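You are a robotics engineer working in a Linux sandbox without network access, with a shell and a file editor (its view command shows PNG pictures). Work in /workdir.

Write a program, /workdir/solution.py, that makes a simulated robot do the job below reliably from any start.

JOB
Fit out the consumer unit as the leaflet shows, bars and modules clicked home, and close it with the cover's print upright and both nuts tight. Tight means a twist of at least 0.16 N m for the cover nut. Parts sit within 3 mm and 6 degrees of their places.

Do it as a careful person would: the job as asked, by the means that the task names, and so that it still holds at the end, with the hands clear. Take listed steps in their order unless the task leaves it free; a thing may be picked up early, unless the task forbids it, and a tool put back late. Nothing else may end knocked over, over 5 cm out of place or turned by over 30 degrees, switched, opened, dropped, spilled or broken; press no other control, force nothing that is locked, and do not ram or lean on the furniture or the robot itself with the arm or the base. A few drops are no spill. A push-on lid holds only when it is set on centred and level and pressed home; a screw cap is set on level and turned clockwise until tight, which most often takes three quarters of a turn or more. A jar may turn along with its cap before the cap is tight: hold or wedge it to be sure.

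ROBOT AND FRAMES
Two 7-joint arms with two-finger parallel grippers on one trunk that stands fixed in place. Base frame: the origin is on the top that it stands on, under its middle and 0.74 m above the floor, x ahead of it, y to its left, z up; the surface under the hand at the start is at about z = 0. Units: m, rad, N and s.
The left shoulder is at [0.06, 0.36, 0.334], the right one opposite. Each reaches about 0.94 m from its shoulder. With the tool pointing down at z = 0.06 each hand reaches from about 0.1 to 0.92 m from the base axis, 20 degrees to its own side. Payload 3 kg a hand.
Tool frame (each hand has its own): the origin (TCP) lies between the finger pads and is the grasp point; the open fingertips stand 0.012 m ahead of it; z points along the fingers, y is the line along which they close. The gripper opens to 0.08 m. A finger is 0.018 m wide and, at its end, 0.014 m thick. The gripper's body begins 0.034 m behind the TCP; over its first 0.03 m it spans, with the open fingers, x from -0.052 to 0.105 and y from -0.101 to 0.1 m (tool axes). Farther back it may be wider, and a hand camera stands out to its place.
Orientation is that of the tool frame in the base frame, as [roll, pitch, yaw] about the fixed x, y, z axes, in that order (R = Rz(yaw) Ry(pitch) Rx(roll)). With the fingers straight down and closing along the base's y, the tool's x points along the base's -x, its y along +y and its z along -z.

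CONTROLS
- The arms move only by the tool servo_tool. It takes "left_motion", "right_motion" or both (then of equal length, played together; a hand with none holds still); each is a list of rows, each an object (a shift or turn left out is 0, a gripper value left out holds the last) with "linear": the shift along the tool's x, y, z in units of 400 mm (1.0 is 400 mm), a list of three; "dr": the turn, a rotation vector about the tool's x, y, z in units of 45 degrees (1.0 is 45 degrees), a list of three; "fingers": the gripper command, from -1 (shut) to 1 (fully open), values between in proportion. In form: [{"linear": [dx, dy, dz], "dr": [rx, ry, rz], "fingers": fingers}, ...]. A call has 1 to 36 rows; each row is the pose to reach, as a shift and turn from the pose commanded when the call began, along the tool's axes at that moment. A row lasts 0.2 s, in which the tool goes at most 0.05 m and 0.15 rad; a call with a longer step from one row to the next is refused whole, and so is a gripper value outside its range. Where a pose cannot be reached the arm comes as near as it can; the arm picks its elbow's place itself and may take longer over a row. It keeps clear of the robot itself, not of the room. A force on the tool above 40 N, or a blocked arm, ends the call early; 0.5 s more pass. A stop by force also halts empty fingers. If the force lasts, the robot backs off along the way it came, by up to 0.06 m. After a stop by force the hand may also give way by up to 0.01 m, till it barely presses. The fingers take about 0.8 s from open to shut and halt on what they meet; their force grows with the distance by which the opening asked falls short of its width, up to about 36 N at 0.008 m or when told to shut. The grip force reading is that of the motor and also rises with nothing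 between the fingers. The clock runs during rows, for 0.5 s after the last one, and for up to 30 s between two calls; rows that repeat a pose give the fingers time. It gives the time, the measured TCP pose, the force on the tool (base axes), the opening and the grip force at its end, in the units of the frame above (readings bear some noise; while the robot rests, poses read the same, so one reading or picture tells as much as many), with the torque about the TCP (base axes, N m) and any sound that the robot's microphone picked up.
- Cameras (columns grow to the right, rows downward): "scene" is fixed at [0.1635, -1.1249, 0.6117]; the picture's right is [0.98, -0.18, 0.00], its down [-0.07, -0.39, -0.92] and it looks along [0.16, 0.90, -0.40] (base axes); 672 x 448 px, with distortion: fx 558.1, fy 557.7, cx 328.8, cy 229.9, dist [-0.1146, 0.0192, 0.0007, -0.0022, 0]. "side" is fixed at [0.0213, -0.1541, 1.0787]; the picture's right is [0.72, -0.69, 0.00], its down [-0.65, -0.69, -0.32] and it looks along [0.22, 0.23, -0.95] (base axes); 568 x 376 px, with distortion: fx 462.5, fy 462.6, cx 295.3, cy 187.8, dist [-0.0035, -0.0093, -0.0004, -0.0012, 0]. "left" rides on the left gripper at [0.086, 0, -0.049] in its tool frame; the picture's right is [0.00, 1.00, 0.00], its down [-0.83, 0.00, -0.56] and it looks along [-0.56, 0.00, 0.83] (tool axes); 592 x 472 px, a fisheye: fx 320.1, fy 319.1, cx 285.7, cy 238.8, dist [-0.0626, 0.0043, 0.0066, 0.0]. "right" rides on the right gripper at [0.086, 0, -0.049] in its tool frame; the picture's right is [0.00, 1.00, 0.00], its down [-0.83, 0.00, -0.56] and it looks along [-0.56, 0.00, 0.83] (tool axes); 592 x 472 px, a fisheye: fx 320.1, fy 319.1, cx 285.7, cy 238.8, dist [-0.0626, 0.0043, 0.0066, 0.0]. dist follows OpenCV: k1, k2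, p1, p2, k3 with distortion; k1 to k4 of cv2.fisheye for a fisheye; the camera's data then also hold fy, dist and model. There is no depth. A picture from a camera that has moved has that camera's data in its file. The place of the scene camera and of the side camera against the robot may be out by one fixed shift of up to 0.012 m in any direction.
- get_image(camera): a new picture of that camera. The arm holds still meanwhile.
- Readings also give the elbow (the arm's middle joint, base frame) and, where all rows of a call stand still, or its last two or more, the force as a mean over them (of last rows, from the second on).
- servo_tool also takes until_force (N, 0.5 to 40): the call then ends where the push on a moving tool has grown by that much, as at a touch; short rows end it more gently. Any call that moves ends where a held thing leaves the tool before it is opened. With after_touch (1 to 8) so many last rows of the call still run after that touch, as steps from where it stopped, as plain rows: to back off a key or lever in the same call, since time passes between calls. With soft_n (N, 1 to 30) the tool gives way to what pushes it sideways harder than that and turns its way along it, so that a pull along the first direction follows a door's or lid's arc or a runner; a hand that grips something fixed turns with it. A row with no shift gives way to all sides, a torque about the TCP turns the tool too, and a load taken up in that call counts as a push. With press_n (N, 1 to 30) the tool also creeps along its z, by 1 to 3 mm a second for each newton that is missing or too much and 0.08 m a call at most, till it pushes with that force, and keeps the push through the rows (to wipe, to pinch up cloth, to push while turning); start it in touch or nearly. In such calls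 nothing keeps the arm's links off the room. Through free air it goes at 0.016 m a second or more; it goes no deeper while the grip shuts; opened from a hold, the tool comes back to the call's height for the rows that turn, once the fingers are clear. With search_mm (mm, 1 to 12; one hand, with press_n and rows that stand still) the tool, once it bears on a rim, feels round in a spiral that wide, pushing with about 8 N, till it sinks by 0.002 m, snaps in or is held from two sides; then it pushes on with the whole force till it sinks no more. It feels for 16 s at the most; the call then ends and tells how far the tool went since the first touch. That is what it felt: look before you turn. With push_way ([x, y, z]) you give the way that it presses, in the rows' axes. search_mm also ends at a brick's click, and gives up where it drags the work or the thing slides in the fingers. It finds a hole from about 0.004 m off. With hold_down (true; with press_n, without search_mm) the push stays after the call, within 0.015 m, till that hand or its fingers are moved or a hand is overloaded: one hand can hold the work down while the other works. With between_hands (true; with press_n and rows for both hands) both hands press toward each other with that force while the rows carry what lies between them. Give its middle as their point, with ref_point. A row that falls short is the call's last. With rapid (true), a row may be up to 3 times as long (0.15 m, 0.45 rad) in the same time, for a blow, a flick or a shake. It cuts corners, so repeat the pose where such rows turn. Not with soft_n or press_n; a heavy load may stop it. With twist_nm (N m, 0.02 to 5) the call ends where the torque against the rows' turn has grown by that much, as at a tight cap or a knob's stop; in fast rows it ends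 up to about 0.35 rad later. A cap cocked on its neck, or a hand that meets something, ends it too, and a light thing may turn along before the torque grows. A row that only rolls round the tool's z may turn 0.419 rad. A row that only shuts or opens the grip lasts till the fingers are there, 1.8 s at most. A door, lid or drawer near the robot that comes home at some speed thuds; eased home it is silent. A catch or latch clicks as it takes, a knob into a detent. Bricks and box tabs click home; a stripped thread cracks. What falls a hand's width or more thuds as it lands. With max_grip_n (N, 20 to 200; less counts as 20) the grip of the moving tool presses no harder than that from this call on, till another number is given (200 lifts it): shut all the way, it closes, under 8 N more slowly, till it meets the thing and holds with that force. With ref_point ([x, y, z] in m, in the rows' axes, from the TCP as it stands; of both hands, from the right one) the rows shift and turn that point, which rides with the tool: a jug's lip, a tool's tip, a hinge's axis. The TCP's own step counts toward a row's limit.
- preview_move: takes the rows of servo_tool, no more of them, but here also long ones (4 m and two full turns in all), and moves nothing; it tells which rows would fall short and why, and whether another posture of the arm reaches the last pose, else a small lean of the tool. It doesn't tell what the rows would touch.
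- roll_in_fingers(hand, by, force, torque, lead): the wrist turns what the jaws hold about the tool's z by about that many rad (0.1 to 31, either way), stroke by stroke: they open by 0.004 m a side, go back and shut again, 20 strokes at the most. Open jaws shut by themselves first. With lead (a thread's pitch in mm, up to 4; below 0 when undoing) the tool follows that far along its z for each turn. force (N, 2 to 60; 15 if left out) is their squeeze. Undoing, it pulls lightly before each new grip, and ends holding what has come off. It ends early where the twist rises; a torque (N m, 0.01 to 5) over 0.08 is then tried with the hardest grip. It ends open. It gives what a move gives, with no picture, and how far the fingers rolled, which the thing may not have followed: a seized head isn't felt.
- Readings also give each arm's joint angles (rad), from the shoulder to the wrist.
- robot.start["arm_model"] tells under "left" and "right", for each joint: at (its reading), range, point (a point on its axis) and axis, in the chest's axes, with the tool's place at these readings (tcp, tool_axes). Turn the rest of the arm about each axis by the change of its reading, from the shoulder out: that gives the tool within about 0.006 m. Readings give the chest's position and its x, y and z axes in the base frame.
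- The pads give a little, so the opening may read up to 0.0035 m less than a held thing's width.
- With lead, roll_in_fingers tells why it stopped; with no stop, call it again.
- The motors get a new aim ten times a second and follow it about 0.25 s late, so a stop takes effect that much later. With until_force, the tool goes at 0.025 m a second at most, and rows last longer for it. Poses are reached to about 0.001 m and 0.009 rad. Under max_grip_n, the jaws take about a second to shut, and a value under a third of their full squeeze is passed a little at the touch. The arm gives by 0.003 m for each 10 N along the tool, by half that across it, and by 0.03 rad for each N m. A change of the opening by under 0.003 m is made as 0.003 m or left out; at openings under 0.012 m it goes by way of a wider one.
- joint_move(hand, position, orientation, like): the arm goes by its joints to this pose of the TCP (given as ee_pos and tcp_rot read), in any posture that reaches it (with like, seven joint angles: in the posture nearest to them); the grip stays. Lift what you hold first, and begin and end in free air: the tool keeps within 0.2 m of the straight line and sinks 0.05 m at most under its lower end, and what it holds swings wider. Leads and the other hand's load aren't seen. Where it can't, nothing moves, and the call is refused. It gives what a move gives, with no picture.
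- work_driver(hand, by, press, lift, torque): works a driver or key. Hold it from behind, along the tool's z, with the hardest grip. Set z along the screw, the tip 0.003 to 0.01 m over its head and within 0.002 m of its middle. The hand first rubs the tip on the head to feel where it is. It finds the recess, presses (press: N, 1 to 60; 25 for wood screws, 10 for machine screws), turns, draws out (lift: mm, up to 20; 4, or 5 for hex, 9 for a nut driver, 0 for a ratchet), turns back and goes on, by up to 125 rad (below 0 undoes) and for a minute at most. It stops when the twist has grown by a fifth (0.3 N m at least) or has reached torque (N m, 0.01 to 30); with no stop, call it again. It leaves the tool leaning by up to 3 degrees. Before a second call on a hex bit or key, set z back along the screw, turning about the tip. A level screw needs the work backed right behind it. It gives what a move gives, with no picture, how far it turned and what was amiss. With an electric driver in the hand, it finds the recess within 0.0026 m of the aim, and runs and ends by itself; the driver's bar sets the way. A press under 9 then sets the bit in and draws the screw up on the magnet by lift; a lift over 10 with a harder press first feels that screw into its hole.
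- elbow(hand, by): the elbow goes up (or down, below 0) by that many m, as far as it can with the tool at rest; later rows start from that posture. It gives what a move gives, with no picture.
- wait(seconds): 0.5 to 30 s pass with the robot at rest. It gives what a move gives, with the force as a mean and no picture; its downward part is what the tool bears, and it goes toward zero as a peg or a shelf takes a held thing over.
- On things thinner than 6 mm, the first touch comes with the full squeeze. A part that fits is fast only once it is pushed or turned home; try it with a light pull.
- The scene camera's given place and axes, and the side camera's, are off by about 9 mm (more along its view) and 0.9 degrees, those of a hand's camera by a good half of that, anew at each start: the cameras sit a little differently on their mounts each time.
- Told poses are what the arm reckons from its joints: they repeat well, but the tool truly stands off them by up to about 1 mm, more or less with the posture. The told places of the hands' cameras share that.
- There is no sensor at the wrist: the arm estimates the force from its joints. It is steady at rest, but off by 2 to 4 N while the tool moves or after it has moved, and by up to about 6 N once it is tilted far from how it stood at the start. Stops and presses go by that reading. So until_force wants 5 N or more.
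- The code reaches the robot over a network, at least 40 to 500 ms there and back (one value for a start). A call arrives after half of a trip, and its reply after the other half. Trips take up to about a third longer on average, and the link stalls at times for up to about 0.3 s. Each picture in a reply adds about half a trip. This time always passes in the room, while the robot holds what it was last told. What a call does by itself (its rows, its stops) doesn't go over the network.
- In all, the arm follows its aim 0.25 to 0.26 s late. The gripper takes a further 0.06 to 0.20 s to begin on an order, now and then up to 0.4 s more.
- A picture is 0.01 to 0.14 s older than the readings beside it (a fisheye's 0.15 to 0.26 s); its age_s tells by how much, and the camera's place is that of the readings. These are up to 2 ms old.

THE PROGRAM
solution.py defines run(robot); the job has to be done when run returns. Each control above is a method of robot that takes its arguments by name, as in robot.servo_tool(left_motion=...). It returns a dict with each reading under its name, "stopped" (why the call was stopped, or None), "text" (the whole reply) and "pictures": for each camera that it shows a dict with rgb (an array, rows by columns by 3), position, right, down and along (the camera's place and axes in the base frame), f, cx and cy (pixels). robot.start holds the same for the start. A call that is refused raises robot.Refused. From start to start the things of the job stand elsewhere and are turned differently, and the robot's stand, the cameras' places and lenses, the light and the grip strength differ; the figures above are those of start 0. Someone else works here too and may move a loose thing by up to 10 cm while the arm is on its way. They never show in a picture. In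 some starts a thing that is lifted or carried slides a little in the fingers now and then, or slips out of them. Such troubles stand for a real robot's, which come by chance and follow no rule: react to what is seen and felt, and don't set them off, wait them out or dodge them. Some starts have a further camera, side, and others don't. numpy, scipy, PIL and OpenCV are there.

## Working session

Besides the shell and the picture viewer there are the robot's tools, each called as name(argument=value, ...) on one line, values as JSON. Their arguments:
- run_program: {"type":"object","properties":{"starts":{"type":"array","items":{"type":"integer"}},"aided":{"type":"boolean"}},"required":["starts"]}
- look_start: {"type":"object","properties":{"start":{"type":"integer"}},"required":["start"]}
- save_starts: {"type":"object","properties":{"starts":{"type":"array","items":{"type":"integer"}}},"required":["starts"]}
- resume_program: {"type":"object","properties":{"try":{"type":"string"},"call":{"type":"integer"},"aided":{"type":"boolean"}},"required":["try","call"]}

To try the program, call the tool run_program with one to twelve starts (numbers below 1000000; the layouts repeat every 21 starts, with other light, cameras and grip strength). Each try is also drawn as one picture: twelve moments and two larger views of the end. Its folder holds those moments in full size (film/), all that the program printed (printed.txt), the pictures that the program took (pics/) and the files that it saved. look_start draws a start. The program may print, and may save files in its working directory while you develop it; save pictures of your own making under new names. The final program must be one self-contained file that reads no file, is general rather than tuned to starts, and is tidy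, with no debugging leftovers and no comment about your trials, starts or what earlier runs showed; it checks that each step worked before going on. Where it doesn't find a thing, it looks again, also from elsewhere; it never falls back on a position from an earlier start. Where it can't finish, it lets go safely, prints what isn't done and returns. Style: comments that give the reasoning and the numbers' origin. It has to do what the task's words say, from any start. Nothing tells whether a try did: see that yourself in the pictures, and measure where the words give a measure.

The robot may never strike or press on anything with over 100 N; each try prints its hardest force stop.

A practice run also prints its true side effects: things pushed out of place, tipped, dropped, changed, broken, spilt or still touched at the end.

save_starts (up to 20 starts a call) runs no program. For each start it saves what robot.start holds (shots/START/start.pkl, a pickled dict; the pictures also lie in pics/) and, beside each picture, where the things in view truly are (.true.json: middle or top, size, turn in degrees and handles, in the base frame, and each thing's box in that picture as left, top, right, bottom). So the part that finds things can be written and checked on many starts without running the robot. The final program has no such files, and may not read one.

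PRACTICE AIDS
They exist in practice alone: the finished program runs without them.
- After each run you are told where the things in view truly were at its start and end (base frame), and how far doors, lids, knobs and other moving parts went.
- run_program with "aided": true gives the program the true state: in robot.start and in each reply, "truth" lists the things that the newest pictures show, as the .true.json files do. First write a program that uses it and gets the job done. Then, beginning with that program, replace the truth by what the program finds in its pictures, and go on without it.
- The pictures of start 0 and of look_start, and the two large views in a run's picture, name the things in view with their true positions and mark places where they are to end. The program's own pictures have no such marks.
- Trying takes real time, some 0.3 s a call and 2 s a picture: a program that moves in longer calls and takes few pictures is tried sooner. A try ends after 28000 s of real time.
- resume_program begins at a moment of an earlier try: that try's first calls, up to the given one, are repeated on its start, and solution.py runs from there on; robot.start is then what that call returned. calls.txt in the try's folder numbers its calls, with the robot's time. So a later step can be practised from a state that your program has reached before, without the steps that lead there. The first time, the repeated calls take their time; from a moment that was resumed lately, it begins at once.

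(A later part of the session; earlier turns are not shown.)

```bash
cd /workdir && wc -l src/* dev/*.py && cat src/a_base.py src/b_kin.py src/c_model.py
```

```text
    79 src/a_base.py
   138 src/b_kin.py
   171 src/c_model.py
   163 src/d_vision.py
    74 src/e_find.py
   143 src/f_arm.py
    52 src/g_cell.py
   130 src/h_survey.py
   135 src/i_grasp.py
   221 src/j_handle.py
    17 dev/ba0.py
    77 dev/ba1.py
    25 dev/cam.py
    41 dev/dims.py
    14 dev/e1.py
    18 dev/e2.py
    17 dev/e3.py
    20 dev/e4.py
    36 dev/e5.py
    52 dev/hook.py
    52 dev/lib0.py
    28 dev/lib1.py
     9 dev/m1.py
    12 dev/m2.py
    21 dev/meas.py
    14 dev/rv.py
    18 dev/sheet.py
     7 dev/t10.py
    18 dev/t11.py
     9 dev/t12.py
    17 dev/t13.py
    17 dev/t14.py
    10 dev/t15.py
    15 dev/t16.py
     6 dev/t17.py
    11 dev/t18.py
    13 dev/t2.py
    60 dev/t3.py
    13 dev/t4.py
    15 dev/t5.py
    19 dev/t6.py
    11 dev/t7.py
     5 dev/t8.py
    12 dev/t9.py
    25 dev/t_kin.py
    11 dev/truth.py
     9 dev/v0.py
    26 dev/vis.py
     7 dev/zoom.py
  2113 total
import itertools

import cv2
import numpy as np
from scipy.ndimage import gaussian_filter1d
from scipy.optimize import least_squares
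from scipy.spatial.transform import Rotation

MM = 0.001
DEG = np.pi / 180
UP = np.array([0.0, 0.0, 1.0])


class Trouble(Exception):
    """A step did not work; the caller may try it again another way."""


# ---------------------------------------------------------------- poses (4 x 4 matrices)

def turn(axis, angle):
    """Rotation matrices about x, y or z (0, 1, 2) for any array of angles."""
    angle = np.asarray(angle, float)
    i, j = (axis + 1) % 3, (axis + 2) % 3
    R = np.zeros(angle.shape + (3, 3))
    R[..., axis, axis] = 1
    R[..., i, i] = R[..., j, j] = np.cos(angle)
    R[..., j, i] = np.sin(angle)
    R[..., i, j] = -R[..., j, i]
    return R


def pose(p=(0, 0, 0), R=None):
    T = np.eye(4)
    T[:3, 3] = p
    if R is not None:
        T[:3, :3] = R
    return T


def flat(x, y, yaw, z=0.0):
    return pose((x, y, z), turn(2, yaw))


def twist(v):
    """The pose for a shift v[:3] and a rotation vector v[3:]."""
    return pose(v[:3], cv2.Rodrigues(np.array(v[3:6], float))[0])


def untwist(T):
    return np.r_[T[:3, 3], Rotation.from_matrix(T[:3, :3]).as_rotvec()]


def inv(T):
    return pose(-T[:3, :3].T @ T[:3, 3], T[:3, :3].T)


def apply(T, points):
    return np.asarray(points) @ T[:3, :3].T + T[:3, 3]


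def moved(T, shift):
    return pose(T[:3, 3] + shift, T[:3, :3])


def raised(T, dz):
    return moved(T, UP * dz)


def yaw_of(T):
    return np.arctan2(T[1, 0], T[0, 0])


def wrap(angle, period=2 * np.pi):
    return (angle + period / 2) % period - period / 2


def downward(yaw, lean=0.0):
    """Tool pointing down with its camera toward `yaw`; a positive lean lifts the camera's side."""
    return turn(2, yaw) @ turn(1, -lean) @ np.diag([1.0, -1.0, -1.0])


# ---------------------------------------------------------------- kinematics and clearance

# Link lengths, as the distances between the axes in robot.start["arm_model"].
UPPER, FORE, CRANK, WRIST, REACH = 0.316, 0.384, 0.0825, 0.088, 0.2072

# Balls (x, y, z, radius in mm) that fill the right arm's links; the left arm is its mirror image.
BASE_BALLS = [(0, -85, -300, 80)] + [(0, 0, z, 82 if z < -240 else 64) for z in range(-320, -90, 35)]
SHOULDER_BALLS = [(0, -15, -95, 60), (0, -40, -50, 60), (0, -70, 0, 60), (0, 0, 0, 60), (0, 70, 0, 60)]
UPPER_BALLS = [(0, 0, 70, 72), (0, 0, 130, 62), (0, 0, 185, 60), (0, 0, 235, 60), (40, 25, 275, 60),
               (82, 55, 316, 56), (82, -55, 316, 56)]
FORE_BALLS = [(0, 0, -330, 68), (0, 0, -270, 60), (0, 0, -220, 58), (0, 45, -170, 45), (0, 80, -120, 35),
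              (0, 80, -65, 42), (0, 80, 0, 50), (0, 0, 0, 50)]
WRIST_BALLS = [(-45, -15, 0, 55), (-88, 0, -38, 47), (-88, 0, 15, 47)]
# The hand, in the tool frame: flange and its button, body, the box on -x, the camera on its stalk.
HAND_BALLS = ([(0, 0, -140, 46), (0, 0, -110, 42), (-42, -42, -125, 30)]
              + [(0, y, -75, 29) for y in range(-72, 73, 36)] + [(0, y, -51, 17) for y in range(-88, 89, 22)]
              + [(-37, y, z, 18) for y in (-8, 8) for z in (-56, -70)]
              + [(91, 0, -56, 19), (68, 0, -68, 10), (48, 0, -80, 10)])
SHUT = 0.0
OPEN = 0.08


def finger_balls(opening):
    """Each finger is 18 mm wide and 14 thick up to 6 mm behind the TCP, and spreads outward from there."""
    return [(x, side * (opening / MM / 2 + y), z, r) for side in (-1, 1) for x in (-2.5, 2.5)
            for y, z, r in ((7, 5.5, 7), (7, -2, 7.5), (11, -13, 8.5), (16, -26, 10))]


def balls(rows):
    return np.array(rows, float).reshape(-1, 4) * MM


def carry_balls(R, origin, local):
    """Local balls riding on frames (R, origin) -> array [frame, ball, 4]."""
    centres = np.einsum('nij,kj->nki', R, local[:, :3]) + origin[:, None]
    return np.concatenate([centres, np.broadcast_to(local[:, 3:], centres.shape[:2] + (1,))], axis=2)


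def ball_gap(a, b):
    """Smallest gap between two sets of balls, for each leading index."""
    apart = np.linalg.norm(a[..., :, None, :3] - b[..., None, :, :3], axis=-1)
    return (apart - a[..., :, None, 3] - b[..., None, :, 3]).min(axis=(-1, -2))


def box_gap(spheres, solids):
    """Smallest gap between balls and a list of boxes (pose of the middle, half sizes), for each leading index."""
    poses, halves = np.array([s[0] for s in solids]), np.array([s[1] for s in solids])
    local = (spheres[..., None, :, :3] - poses[:, None, :3, 3]) @ poses[:, :3, :3]
    out = np.abs(local) - halves[:, None]
    apart = np.linalg.norm(np.maximum(out, 0), axis=-1) + np.minimum(out.max(axis=-1), 0)
    return (apart - spheres[..., None, :, 3]).min(axis=(-1, -2))


def solid(T, x0, x1, y0, y1, z0, z1):
    """A box given by its bounds in mm in the frame T."""
    low, high = np.array([x0, y0, z0]) * MM, np.array([x1, y1, z1]) * MM
    return T @ pose((low + high) / 2), (high - low) / 2


class Chain:
    """One arm's geometry. The joints turn about z, y, z, y, z, y, z of the stretched, upright arm."""

    def __init__(self, start, side):
        model = start['arm_model'][side]
        self.limits = np.array(model['range'])
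        self.shoulder = np.array(start['chest position']) + model['point'][0]
        self.mirror = np.array([1.0, 1.0 if side == 'right' else -1.0, 1.0])

    def frames(self, q):
        """Axes and origins of shoulder, upper arm, forearm, wrist and tool, before mirroring."""
        R1 = turn(2, q[:, 0])
        R3 = R1 @ turn(1, q[:, 1]) @ turn(2, q[:, 2])
        R4 = R3 @ turn(1, q[:, 3])
        R5 = R4 @ turn(2, q[:, 4])
        R6 = R5 @ turn(1, q[:, 5])
        wrist = R3 @ [CRANK, 0, UPPER] + R4 @ [-CRANK, 0, FORE]
        zero = np.zeros_like(wrist)
        return (R1, zero), (R3, zero), (R5, wrist), (R6, wrist), (R6 @ turn(2, q[:, 6]), wrist + R6 @ [-WRIST, 0, REACH])

    def tool(self, q):
        R, p = self.frames(np.array([q]))[-1]
        return pose(p[0] * self.mirror + self.shoulder, R[0] * np.outer(self.mirror, self.mirror))

    def body(self, q, extra):
        """Balls of trunk, upper arm, forearm, wrist and hand; `extra` are fingers and load in the tool frame."""
        frames = self.frames(q)
        hand = np.r_[balls(HAND_BALLS), extra * np.r_[self.mirror, 1]]
        still = np.broadcast_to(np.eye(3), frames[0][0].shape), frames[0][1]
        local = [balls(b) for b in (BASE_BALLS, SHOULDER_BALLS, UPPER_BALLS, FORE_BALLS, WRIST_BALLS)] + [hand]
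        parts = [carry_balls(*f, b) * np.r_[self.mirror, 1] + np.r_[self.shoulder, 0]
                 for f, b in zip((still,) + frames, local)]
        return [np.concatenate(parts[:2], axis=1)] + parts[2:]

    def postures(self, T, count=72):
        """All postures that reach T, in closed form, for `count` angles of the last joint."""
        R = T[:3, :3] * np.outer(self.mirror, self.mirror)
        hub = (T[:3, 3] - self.shoulder) * self.mirror - REACH * R[:, 2]
        q7 = np.arange(count) * 2 * np.pi / count - np.arctan2(hub @ R[:, 1], hub @ R[:, 0])
        R6 = R @ turn(2, -q7)
        v = np.einsum('nij,ni->nj', R6, hub + WRIST * R6[:, :, 0])
        a, b = np.hypot(CRANK, UPPER), np.hypot(CRANK, FORE)
        with np.errstate(invalid='ignore'):
            q4 = np.arctan2(CRANK, UPPER) + np.arctan2(CRANK, FORE) + np.arccos(((v * v).sum(1) - a * a - b * b) / (2 * a * b))
            v4 = turn(1, -q4) @ [CRANK, 0, UPPER] + [-CRANK, 0, FORE]
            swing = np.arcsin(-v[:, 1] / v4[:, 0])
        found = []
        for q5 in (swing, np.pi - swing):
            q6 = np.arctan2(v4[:, 0] * np.cos(q5), v4[:, 2]) - np.arctan2(v[:, 0], v[:, 2])
            R3 = R6 @ turn(1, -q6) @ turn(2, -q5) @ turn(1, -q4)
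            for s in (1, -1):
                found.append(np.c_[np.arctan2(s * R3[:, 1, 2], s * R3[:, 0, 2]), s * np.arccos(np.clip(R3[:, 2, 2], -1, 1)),
                                   np.arctan2(s * R3[:, 2, 1], -s * R3[:, 2, 0]), q4, q5, q6, q7])
        middle = self.limits.mean(axis=1)
        q = np.concatenate(found)
        q = wrap(q[np.isfinite(q).all(axis=1)] - middle) + middle
        return q[self.slack(q) > 0]

    def follow(self, q, T):
        """The posture for a nearby pose that is reached from q with the least joint motion."""
        for _ in range(3):
            R, p = self.frames(q + np.r_[np.zeros((1, 7)), 1e-5 * np.eye(7)])[-1]
            slopes = np.c_[p[1:] - p[0], 0.2 * Rotation.from_matrix(R[1:] @ R[0].T).as_rotvec()].T / 1e-5
            spin = Rotation.from_matrix(T[:3, :3] * np.outer(self.mirror, self.mirror) @ R[0].T).as_rotvec()
            miss = np.r_[(T[:3, 3] - self.shoulder) * self.mirror - p[0], 0.2 * spin]
            q = q + slopes.T @ np.linalg.solve(slopes @ slopes.T + 1e-5 * np.eye(6), miss)
        return q

    def slack(self, q):
        """How far the joint nearest to its end is from it."""
        return np.minimum(q - self.limits[:, 0], self.limits[:, 1] - q).min(axis=-1)

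    def own_gap(self, body):
        trunk, upper, fore, wrist, hand = body
        far = np.concatenate([fore[:, 3:], wrist, hand], axis=1)
        return np.minimum.reduce([ball_gap(far, trunk), ball_gap(far[:, 3:], upper[:, :4]),
                                  ball_gap(hand[:, 3:], fore[:, :6]) + 0.01])


# ---------------------------------------------------------------- the things of the job

# Colours of upward faces after white balance, with the floor of the case as 1.
PAINT = {'case': (1, 1, 1), 'light': (1.28, 1.28, 1.28), 'white': (1.45, 1.45, 1.45), 'dark': (0.44, 0.44, 0.44),
         'black': (0.36, 0.35, 0.35), 'hole': (0.25, 0.24, 0.23), 'slate': (0.92, 0.93, 0.96),
         'red': (1.1, 0.38, 0.35), 'yellow': (1.33, 1.07, 0.27), 'purple': (0.65, 0.46, 0.9), 'blue': (0.35, 0.6, 1.2),
         'green': (0.35, 0.87, 0.47), 'orange': (1.42, 0.73, 0.39), 'navy': (0.27, 0.33, 0.62), 'moss': (0.28, 0.56, 0.26),
         'brass': (1.25, 1.0, 0.5), 'nut': (1.1, 0.76, 0.24), 'wood': (1.0, 0.84, 0.57), 'board': (1.0, 0.93, 0.78), 'hidden': (0, 0, 0)}
PAINTS = list(PAINT)
COLOURS = np.array([PAINT[name] for name in PAINTS], np.float32)
SIDE_SHADE = np.array([0.63, 0.61, 0.56])  # upright faces get less light, partly off the wood

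# All measures are in mm, taken from calibrated hand-camera pictures. In a thing's own frame x runs to the
# right and y away from the viewer as the leaflet shows it, and z = 0 is its underside.
PITCH = 18.0
RAIL_SEAT, POCKET_SEAT, NOTCH_SEAT = 22.0, 25.0, 21.0
SHOULDER, NOSE = 44.5, 66.0
STUD_X, POST_TOP, STUD_TOP = 134.0, 78.0, 92.0
POCKET_X, POCKET_Y, NOTCH_X, WALL_Y, SLOT_Y = 60.0, 62.0, 60.0, -88.5, -36.5
COVER_TOP, NUT_TOP = 37.6, 15.0
# The leaflet's row, from the end stop to the right; the strip in the case repeats it.
ROW = [('red', -99), ('yellow', -63), ('purple', -36), ('blue', -18), ('blue', 0), ('black', 18), ('green', 36),
       ('green', 54), ('orange', 72), ('blank', 90), ('blank', 108)]


def block(paint, x, y, half_x, half_y, z0, z1, round_=False, edges=True):
    return x - half_x, y - half_y, z0, x + half_x, y + half_y, z1, PAINTS.index(paint), round_, edges


def patch(paint, x, y, half_x, half_y, z, round_=False, edges=True):
    return block(paint, x, y, half_x, half_y, z - 0.1, z, round_, edges)


class Shape:
    """Upright boxes and cylinders with their paint: enough to predict a picture and to keep clear of the thing."""

    def __init__(self, blocks):
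        rows = np.array(blocks, float)
        self.low, self.high = rows[:, :3] * MM, rows[:, 3:6] * MM
        self.paint, self.round, self.edged = rows[:, 6].astype(int), rows[:, 7] > 0, rows[:, 8] > 0
        self.middle, self.half = (self.low + self.high) / 2, (self.high - self.low) / 2
        self.bulky = self.half[:, 2] > 0.5 * MM

    def solids(self, T):
        return [(T @ pose(m), h) for m, h in zip(self.middle[self.bulky], self.half[self.bulky])]

    def bounds(self, T):
        return solid(T, *np.c_[self.low.min(axis=0), self.high.max(axis=0)].ravel() / MM)

    def wire(self, T):
        """Points along the edges of the box around the whole shape, as balls without size."""
        ticks = np.array(list(itertools.product(np.linspace(0, 1, 7), repeat=3)))
        ticks = ticks[(ticks % 1 == 0).sum(axis=1) >= 2]
        points = self.low.min(axis=0) * (1 - ticks) + self.high.max(axis=0) * ticks
        return np.c_[apply(T, points), np.zeros(len(points))]

    def cast(self, origin, rays):
        """Distance, paint and surface normal where rays (in the shape's frame) first meet it."""
        origin = np.broadcast_to(origin, rays.shape)
        rays = np.where(np.abs(rays) < 1e-9, 1e-9, rays)
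        a, b = (self.low - origin[:, None]) / rays[:, None], (self.high - origin[:, None]) / rays[:, None]
        enter, leave = np.minimum(a, b), np.maximum(a, b)
        if self.round.any():
            off, way = origin[:, None, :2] - self.middle[self.round, :2], rays[:, None, :2]
            square = (way ** 2).sum(-1)
            mid = -(off * way).sum(-1) / square
            spare = (self.half[self.round, 0] ** 2 - ((off + mid[..., None] * way) ** 2).sum(-1)) / square
            span = np.sign(spare) * np.sqrt(np.abs(spare))
            enter[:, self.round, :2], leave[:, self.round, :2] = (mid - span)[..., None], (mid + span)[..., None]
        near = enter.max(axis=2)
        near[(near > leave.min(axis=2)) | (near < 0)] = np.inf
        every, first = np.arange(len(rays)), near.argmin(axis=1)
        face = np.eye(3)[enter[every, first].argmax(axis=1)]
        return near[every, first], self.paint[first], -face * np.sign(rays)

    def outline(self, eye, step):
        """Points along the edges and their directions; a cylinder's flanks are where `eye` sees them."""
        points, ways = [], []
        for m, h, is_round, bulky in zip(*(a[self.edged] for a in (self.middle, self.half, self.round, self.bulky))):
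            lines = []
            if is_round:
                angles = np.linspace(0, 2 * np.pi, max(8, int(2 * np.pi * h[0] / step)), endpoint=False)
                radial = np.c_[np.cos(angles), np.sin(angles), 0 * angles]
                points.append(m + radial * h[0] + UP * h[2])
                ways.append(np.cross(UP, radial))
                across = np.cross(UP, eye - m)
                lines = [(m + s * h[0] * across / np.linalg.norm(across), 2) for s in (-1, 1) if bulky]
            else:
                for signs in itertools.product((-1, 0, 1), repeat=3):
                    if signs.count(0) == 1 and (bulky or signs[2] == 1):
                        lines.append((m + h * signs, signs.index(0)))
            for centre, axis in lines:
                count = int(np.clip(2 * h[axis] / step, 1, 30))
                way = np.tile(np.eye(3)[axis], (count, 1))
                points.append(centre + way * ((np.arange(count) + 1) / (count + 1) * 2 - 1)[:, None] * h[axis])
                ways.append(way)
        return np.concatenate(points), np.concatenate(ways)


def module_shape(colour):
    poles = (-PITCH / 2, PITCH / 2) if colour in ('red', 'yellow') else (0,)
    half = len(poles) * PITCH / 2 - 0.2
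    blocks = [block('light', 0, 0, half, 41, 6, SHOULDER), block('light', 0, 0, half, 22.5, SHOULDER, NOSE)]
    blocks += [block('light', 0, y, half, 11.5, 0, 6, edges=False) for y in (-29.5, 29.5)]
    blocks += [patch('hole', x, SLOT_Y, 4.25, 1.75, SHOULDER + 0.15) for x in poles]
    if colour == 'blank':
        return Shape(blocks)
    blocks += [patch('dark', x, y, 3.75, 3.75, SHOULDER + 0.4, True) for x in poles for y in (32, -28.5)]
    blocks.append(patch(colour, 0, 13.5, half - 0.75, 7.5, NOSE + 0.9))
    if colour == 'orange':
        return Shape(blocks + [block(colour, 0, -8, 6, 6, NOSE, 70, True)])
    return Shape(blocks + [patch('dark', 0, -7, half - 2.5, 9, NOSE + 0.9),
                           block(colour, 0, -11.75, half - 2.8, 3.25, NOSE, 73, edges=False)])


def unit_shape():
    blocks = [block('board', 0, 0, 157, 102, 0, 12, edges=False), block('case', 0, 0, 142, 87, 12, 15, edges=False),
              block('case', 0, -WALL_Y, 145, 1.5, 12, 45), block('case', 0, WALL_Y, 47, 1.5, 12, 45),
              block('case', 2, 0, 120, 12.5, 15, 20.5, edges=False), block('black', -119.5, 0, 2, 21, 15, 49, edges=False),
              patch('white', 0, -55, 117.5, 8, 15.2, edges=False)]
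    for s, colour in ((-1, 'blue'), (1, 'green')):
        blocks += [block('case', s * 143.5, 0, 1.5, 87, 12, 45), block('case', s * 109, WALL_Y, 36, 1.5, 12, 45),
                   block('case', s * NOTCH_X, WALL_Y, 13, 1.5, 12, NOTCH_SEAT, edges=False),
                   block('case', 2, s * 15, 120, 2.5, 15, 27.5, edges=False),
                   block('light', s * STUD_X, 0, 6, 6, 15, POST_TOP, True, False),
                   block('light', s * STUD_X, 0, 2.5, 2.5, POST_TOP, STUD_TOP, True, False),
                   block('case', s * POCKET_X, POCKET_Y, 44, 8, 15, POCKET_SEAT, edges=False),
                   patch(colour, s * POCKET_X, POCKET_Y, 41, 6, POCKET_SEAT + 0.1)]
        for r in (-1, 1):
            blocks += [block('case', s * POCKET_X, POCKET_Y + r * 9.25, 46.5, 1.25, 15, 28, edges=False),
                       block('case', s * POCKET_X + r * 45.25, POCKET_Y, 1.25, 8, 15, 28, edges=False)]
    blocks += [patch('dark', x, 0, 8, 2.5, 20.6) for x in range(-100, 101, 40)]
    blocks += [patch('slate' if colour == 'blank' else colour, x, -55, 17 if x < -50 else 8, 7, 15.3) for colour, x in ROW]
    return Shape(blocks)


def bar_shape(colour):
    return Shape([block(colour, 0, 0, 43, 7, 0, 14), block('brass', 0, 0, 40, 4, 14, 22)])


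def cover_shape():
    blocks = [patch('yellow', -100, -68, 7, 7, COVER_TOP + 0.2, True, False)]
    for s in (-1, 1):
        blocks += [block('white', 0, s * 56.8, 145.5, 33.6, COVER_TOP - 3, COVER_TOP),
                   block('white', s * 131.85, 0, 13.65, 23.2, COVER_TOP - 3, COVER_TOP),
                   block('white', 0, s * 88.9, 145.5, 1.5, 0, COVER_TOP - 3, edges=False),
                   block('white', s * 144, 0, 1.5, 87, 0, COVER_TOP - 3, edges=False),
                   block('light', 0, s * 60, 26, 6, COVER_TOP, 56, edges=False),
                   patch('hole', s * STUD_X, 0, 3.5, 3.5, COVER_TOP + 0.1, True)]
    return Shape(blocks)


MODULES = list(dict(ROW))
SHAPES = {colour: module_shape(colour) for colour in MODULES}
SHAPES.update(
    unit=unit_shape(), cover=cover_shape(), neutral=bar_shape('navy'), earth=bar_shape('moss'),
    inlet=Shape([block('black', 0, y, 15.2, 2.3, 0, 24) for y in (-4.5, 4.5)] + [block('black', 0, 0, 12, 2.2, 0, 24)]),
    comb=Shape([block('slate', 0, 0, 62, 4, 10, 21)] + [block('brass', x, 0, 3, 0.75, 0, 10) for x in range(-54, 55, 18)]),
    nut=Shape([block('nut', 0, 0, 9.5, 9.5, 5, NUT_TOP, True), block('nut', 0, 0, 6, 6, 0, 5, True, False),
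               patch('hole', 0, 0, 2.5, 2.5, NUT_TOP + 0.1, True)]))
TABLE = Shape([block('wood', 400, 0, 450, 750, -40, 0, edges=False)])


def hand_shape(opening):
    """What the hand hides from its own camera, with a little to spare."""
    y = opening / MM / 2
    return Shape([block('hidden', 0, 0, 22, 104, -100, -32)]
                 + [block('hidden', 0, s * (y + 7.5), 10.5, 8.3, -12, 13.5) for s in (-1, 1)]
                 + [block('hidden', 0, s * (y + 15), 12, 14, -36, -7) for s in (-1, 1)])
```

```bash
cd /workdir && cat src/d_vision.py src/f_arm.py
```

```text
# ---------------------------------------------------------------- pictures

def tone(colour):
    """Brightness, red-green and blue-green as logarithms, so that shade shifts only the first, which counts less."""
    return (np.log(colour + 0.06) @ np.array([[0.16, 1, 0], [0.16, -1, -1], [0.16, 0, 1]])).astype(np.float32)


class View:
    """One fisheye picture with the camera's pose, and the hand that it shows."""

    def __init__(self, picture, tool, opening, mount, white):
        self.rgb = picture['rgb'].astype(np.float32)
        self.told = pose(picture['position'], np.array([picture['right'], picture['down'], picture['along']]).T)
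        self.focal, self.centre = np.array([picture['f'], picture['fy']]), np.array([picture['cx'], picture['cy']])
        self.lens = np.r_[np.asarray(picture['dist'])[::-1], 1]
        self.tool, self.hand = tool, (hand_shape(opening), tool)
        self.correct(mount, white)
        pixels = np.dstack(np.meshgrid(np.arange(0, 592, 8), np.arange(0, 472, 8))).reshape(-1, 2) + 3.5
        clear = self.shows(pixels) & np.isinf(trace([self.hand], self.eye, self.rays(pixels))[0])
        clear = cv2.resize(clear.reshape(59, 74).astype(np.float32), self.rgb.shape[1::-1], interpolation=cv2.INTER_NEAREST)
        self.clear = cv2.erode(clear, np.ones((11, 11)))  # 1 where the picture shows the room, not the hand

    def correct(self, mount, white):
        self.T = self.told @ mount
        self.eye = self.T[:3, 3]
        self.image = (self.rgb / white).astype(np.float32)
        self.tones = tone(self.image)

    def project(self, points):
        p = (points - self.eye) @ self.T[:3, :3]
        off_axis = np.hypot(p[..., 0], p[..., 1]) + 1e-12
        angle = np.arctan2(off_axis, p[..., 2])
        return p[..., :2] * (angle * np.polyval(self.lens, angle ** 2) / off_axis)[..., None] * self.focal + self.centre

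    def rays(self, pixels):
        xy = (pixels - self.centre) / self.focal
        bent = np.hypot(xy[:, 0], xy[:, 1]) + 1e-12
        angle = bent
        for _ in range(6):
            angle = bent / np.polyval(self.lens, angle ** 2)
        return np.c_[xy * (np.sin(angle) / bent)[:, None], np.cos(angle)] @ self.T[:3, :3].T

    def shows(self, pixels):
        """Inside the frame and inside the lens's circle (radius about 310 pixels)."""
        return (((pixels > 4) & (pixels < np.array(self.rgb.shape[1::-1]) - 5)).all(axis=-1)
                & (np.linalg.norm(pixels - self.centre, axis=-1) < 300))


def sample(image, pixels):
    rows = pixels.reshape(-1, pixels.shape[-2], 2).astype(np.float32)
    values = cv2.remap(image, rows, None, cv2.INTER_LINEAR, borderMode=cv2.BORDER_REPLICATE)
    return values.reshape(pixels.shape[:-1] + image.shape[2:])


def trace(scene, origin, rays):
    """Distance, paint and expected colour along rays into a list of (shape, pose)."""
    depth, paint, shade = np.full(len(rays), np.inf), np.full(len(rays), PAINTS.index('hidden')), np.ones((len(rays), 3))
    for shape, T in scene:
        d, p, normal = shape.cast(apply(inv(T), origin), rays @ T[:3, :3])
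        nearer = d < depth
        depth[nearer], paint[nearer] = d[nearer], p[nearer]
        shade[nearer] = np.where(normal[nearer] @ T[2:3, :3].T > 0.6, 1, SIDE_SHADE)
    return depth, paint, tone(COLOURS[paint] * shade)


class Edges:
    """The edge points of a shape that a view should show, each with the step in colour expected across it."""

    def __init__(self, view, shape, T, others):
        self.view = view
        eye = apply(inv(T), view.eye)
        points, ways = shape.outline(eye, max(2 * MM, np.linalg.norm(eye) / 60))
        pixels = view.project(apply(T, points))
        along = view.project(apply(T, points + ways * MM)) - pixels
        length = np.linalg.norm(along, axis=1)
        keep = view.shows(pixels) & (length > 0.25)
        points, pixels, across = points[keep], pixels[keep], (along[:, ::-1] * [1, -1] / (length[:, None] + 1e-9))[keep]
        probes = pixels + np.array([-2.2, -0.3, 0.3, 2.2])[:, None, None] * across
        scene = [(shape, T), view.hand, (TABLE, np.eye(4))] + others
        depth, paint, colour = (a.reshape((4, len(points)) + a.shape[1:])
                                for a in trace(scene, view.eye, view.rays(probes.reshape(-1, 2))))
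        step = colour[2] - colour[1]
        size = np.linalg.norm(step, axis=1)
        wide = np.linalg.norm(colour[3] - colour[0] - step, axis=1) < 0.5 * size
        bare = depth[1:3].min(axis=0) > np.linalg.norm(points - eye, axis=1) - 2 * MM
        keep = bare & wide & (size > 0.17) & (paint != PAINTS.index('hidden')).all(axis=0)
        self.points, self.across, self.step, self.size = points[keep], across[keep], step[keep], size[keep]

    def likeness(self, seen):
        """0 to 1: how well steps in colour (edge points on the last axis but one) match the expected ones."""
        match = (seen * self.step).sum(axis=-1) / self.size
        cosine = match / (np.linalg.norm(seen, axis=-1) + 1e-6)
        return np.clip(match / (0.35 * self.size), 0, 1) * np.clip(2.5 * cosine - 0.75, 0, 1)

    def support(self, poses, reach=2.0):
        """For each pose, the share of the edges that the picture has within about `reach` pixels."""
        pixels = self.view.project(np.einsum('nij,kj->nki', poses[:, :3, :3], self.points) + poses[:, None, :3, 3])
        tones = cv2.GaussianBlur(self.view.tones, (0, 0), 0.4 * reach)
        return self.likeness(sample(tones, pixels + reach * self.across) - sample(tones, pixels - reach * self.across)).mean(axis=1)

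    def offsets(self, T, reach):
        """How many pixels each edge lies off its predicted place, and how far to trust that."""
        steps = np.arange(-reach - 2.5, reach + 2.51, 0.5)
        lines = self.view.project(apply(T, self.points)) + steps[:, None, None] * self.across
        profile = sum(sample(self.view.image, lines + k * self.across[:, ::-1] * [1, -1]) for k in (-1, 0, 1)) / 3
        slope = np.linalg.norm(gaussian_filter1d(profile, 1.8, axis=0, order=1, mode='nearest'), axis=-1)
        before, top, after = slope[3:-5], slope[4:-4], slope[5:-3]
        trust = (top > before) * (top >= after) * self.likeness(tone(profile[8:]) - tone(profile[:-8]))
        best = (trust * np.sqrt(top) * np.exp(-0.5 * (steps[4:-4, None] / reach) ** 2)).argmax(axis=0)
        before, top, after, trust = (a[best, np.arange(len(best))] for a in (before, top, after, trust))
        between = np.clip(0.5 * (before - after) / np.minimum(before - 2 * top + after, -1e-9), -1, 1)
        return steps[best + 4] + 0.5 * between, trust * np.clip(top / 0.06, 0, 1)


def fit(views, shape, T, others, spread, reaches=(5, 3, 2, 1.5), frame=None):
    """Move a shape's pose till its edges lie on those in the views.

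    `spread` is how far T may be off in shift and turn, in the axes of `frame` (the thing's own if left out).
    Returns the pose and the share of its edges found there.
    """
    frame = T if frame is None else frame
    spread = np.asarray(spread, float)
    change = np.zeros(6)

    def placed(v):
        return frame @ twist(v * spread) @ inv(frame) @ T

    for reach in reaches:
        edges = [e for e in (Edges(view, shape, placed(change), others) for view in views) if len(e.points)]
        if sum(len(e.points) for e in edges) < 8:
            return T, 0.0
        offset, trust = np.concatenate([e.offsets(placed(change), reach) for e in edges], axis=1)

        def positions(v):
            return np.concatenate([(e.view.project(apply(placed(v), e.points)) * e.across).sum(axis=1) for e in edges])

        slopes = (np.array([positions(change + 0.01 * d) for d in np.eye(6)]) - positions(change)).T / 0.01
        step = np.zeros(6)
        for scale in reach * np.array([1, 0.5, 0.35, 0.3, 0.3]):
            # Neighbouring points share their errors, so each counts as if it were good to 1.5 pixels.
            weight = trust / (1 + ((offset - slopes @ step) / scale) ** 2) ** 2 / 1.5 ** 2
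            step = np.linalg.solve(slopes.T * weight @ slopes + np.eye(6), slopes.T * weight @ offset - change)
        change = change + step
    T = placed(change)
    return T, np.average([e.support(T[None])[0] for e in edges], weights=[len(e.points) for e in edges])


def scan(views, shape, T, others, shifts, reach=3.0, frame=None):
    """The best of many changes (rows of shift and turn, in `frame`) to a pose, as a start for fit."""
    frame = T if frame is None else frame
    changes = np.tile(np.eye(4), (len(shifts), 1, 1))
    changes[:, :3, :3], changes[:, :3, 3] = Rotation.from_rotvec(shifts[:, 3:]).as_matrix(), shifts[:, :3]
    poses = frame @ changes @ (inv(frame) @ T)
    edges = [Edges(view, shape, T, others) for view in views]
    score = np.zeros(len(poses)) + sum(e.support(poses, reach) * len(e.points) for e in edges if len(e.points))
    return poses[(score * (1 - 0.05 * np.abs(shifts[:, :3]).sum(axis=1) / np.abs(shifts[:, :3]).max())).argmax()]


def grid(x=(0,), y=(0,), z=(0,), roll=(0,), pitch=(0,), yaw=(0,)):
    """All combinations of shifts (mm) and turns (degrees)."""
    return np.array(list(itertools.product(x, y, z, roll, pitch, yaw))) * ([MM] * 3 + [DEG] * 3)


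# ---------------------------------------------------------------- moving an arm

PARKED = np.array([-1.4, -0.3, 0.0, 1.9, 0.0, 1.54, 0.0])  # high up and swung out to its own side
SELF_GAP = 0.027  # the robot itself refuses to come nearer than about 25 mm to its own body
ROOM_GAP = 0.012
WORLD = np.eye(4)


class Arm:
    def __init__(self, cell, side):
        self.cell, self.side, self.chain = cell, side, Chain(cell.robot.start, side)
        self.mount, self.white = np.eye(4), np.full(3, 150.0)
        self.load = self.held = self.width = None  # the thing in the fingers, its pose in the tool frame, their opening
        self.note(cell.robot.start)
        self.aim = self.tool

    def note(self, reply):
        self.q = np.array(reply[self.side + '_joint angles'])
        self.tool = pose(reply[self.side + '_ee_pos'], Rotation.from_euler('xyz', reply[self.side + '_tcp_rot']).as_matrix())
        self.force = np.array(reply[self.side + '_ft_force'])
        self.torque = np.array(reply[self.side + '_ft_torque'])
        self.opening = reply[self.side + '_gripper_width']

    @property
    def other(self):
        return next(arm for arm in self.cell.arms if arm is not self)

    def look(self):
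        """A picture at rest; the fisheye's pictures are up to 0.26 s old, so the arm first waits."""
        self.cell.call('wait', seconds=0.5)
        picture = self.cell.robot.get_image(camera=self.side)['pictures'][self.side]
        return View(picture, self.tool, self.opening, self.mount, self.white)

    # ----- planning

    def burden(self):
        fingers = balls(finger_balls(self.opening))
        return fingers if self.load is None else np.r_[fingers, self.load.shape.wire(self.held)]

    def spare(self, q, extra, low=False, beside=PARKED):
        """How much room each posture leaves beyond what it needs; `low` lets the hand go down among the things."""
        body = self.chain.body(q, extra)
        neighbour = np.concatenate(self.other.chain.body(np.array([beside]), balls(finger_balls(OPEN))), axis=1)
        moving = np.concatenate(body[1:4] if low else body[1:], axis=1)
        return np.minimum.reduce([self.chain.own_gap(body) - SELF_GAP, 0.2 * (self.chain.slack(q) - 0.04),
                                  ball_gap(np.concatenate(body[1:], axis=1), neighbour) - SELF_GAP,
                                  box_gap(moving, self.cell.keep_out()) - ROOM_GAP])

    def ranked(self, T, extra, low=False):
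        """The clear postures for a pose with their costs, best first: arm in one plane, room to spare."""
        q = self.chain.postures(T)
        if not len(q):
            return []
        spare = self.spare(q, extra, low)
        cost = 8 * (np.abs(q[:, 2]) + np.abs(q[:, 4])) + 3 * np.abs(q[:, 6]) + 800 * np.clip(0.02 - spare, 0, 1)
        return [(cost[i], q[i]) for i in np.argsort(cost) if spare[i] > 0]

    def route(self, goal):
        """Postures up to `goal` between which the joints can move straight, by trees grown from both ends."""
        def spare(q):
            return self.spare(q, self.burden(), beside=self.other.q)

        least = min(0, spare(np.array([self.q, goal])).min()) - 0.001

        def joined(a, b):
            line = np.linspace(a, b, int(np.abs(a - b).max() / 0.03) + 2)
            return spare(line[::6]).min() > least and spare(line).min() > least

        def length(path):
            return np.linalg.norm(np.diff(path, axis=0) * [2, 2, 2, 2, 1, 1, 0.5], axis=1).sum()

        if joined(self.q, goal):
            return [goal]
        dice, trees = np.random.default_rng(0), ([[self.q]], [[goal]])
        for scatter in np.linspace(0.15, 1.0, 12):
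            vias = self.q + (goal - self.q) * dice.random((150, 1)) + dice.normal(size=(150, 7)) * scatter
            vias = vias[spare(vias) > 0.005]
            for via in sorted(vias, key=lambda q: length([self.q, q, goal]))[:20]:
                links = [next((path + [via] for path in sorted(tree, key=lambda p: length(p + [via]))[:4]
                               if joined(path[-1], via)), None) for tree in trees]
                if all(links):
                    return links[0][1:] + links[1][-2::-1]
                for tree, link in zip(trees, links):
                    tree += [link] if link else []
        raise Trouble(f'the {self.side} arm has no clear way')

    # ----- moving

    def travel(self, goal):
        """Through free air to a posture. Long swings are cut up, since joint_move allows only a small bow."""
        ahead = self.route(goal)
        while ahead:
            line = np.array([self.chain.tool(q)[:3, 3] for q in np.linspace(self.q, ahead[0], 9)])
            bow = np.linalg.norm(line - np.linspace(line[0], line[-1], 9), axis=1).max()
            if bow > 0.15 or line[:, 2].min() < line[[0, -1], 2].min() - 0.035:
                ahead.insert(0, (self.q + ahead[0]) / 2)
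                continue
            q = ahead.pop(0)
            T = self.chain.tool(q)
            self.cell.call('joint_move', hand=self.side, position=T[:3, 3].tolist(), like=q.tolist(),
                           orientation=Rotation.from_matrix(T[:3, :3]).as_euler('xyz').tolist())
            self.aim = self.tool if self.cell.stopped else T
            if self.cell.stopped:
                raise Trouble(self.cell.stopped)

    def travel_to(self, T):
        options = self.ranked(T, self.burden())
        if not options:
            raise Trouble(f'the {self.side} arm cannot reach a pose')
        self.travel(min(options, key=lambda o: o[0] + 3 * np.abs(o[1] - self.q).sum())[1])

    def park(self):
        if np.abs(self.q - PARKED).max() > 0.15:
            self.travel(PARKED)

    def take_over(self):
        """Only one arm works at a time; the other is parked well out of its way."""
        self.other.park()

    def row(self, T, opening=None):
        change = untwist(inv(self.aim) @ T)
        row = {'linear': (change[:3] / 0.4).tolist(), 'dr': (change[3:] / (45 * DEG)).tolist()}
        return row if opening is None else {**row, 'fingers': float(np.clip(opening / 0.04 - 1, -1, 1))}

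    def reaches(self, poses):
        reply = self.cell.robot.preview_move(**{self.side + '_motion': [self.row(T) for T in poses]})
        return 'fall short' not in reply['text']

    def go(self, T, step=0.02, turn_step=0.1, opening=None, **options):
        """Straight to a pose, at most `step` a row. Returns why the robot stopped on the way, or None."""
        while True:
            change = untwist(inv(self.aim) @ T)
            count = int(max(np.linalg.norm(change[:3]) / step, np.linalg.norm(change[3:]) / turn_step)) + 1
            poses = [self.aim @ twist(change * i / count) for i in range(1, min(count, 36) + 1)]
            self.cell.call('servo_tool', **{self.side + '_motion': [self.row(P, opening) for P in poses]}, **options)
            self.aim = self.tool if self.cell.stopped else poses[-1]
            if self.cell.stopped or count <= 36:
                return self.cell.stopped

    def grip(self, opening, **options):
        self.go(self.aim, opening=opening, **options)
```

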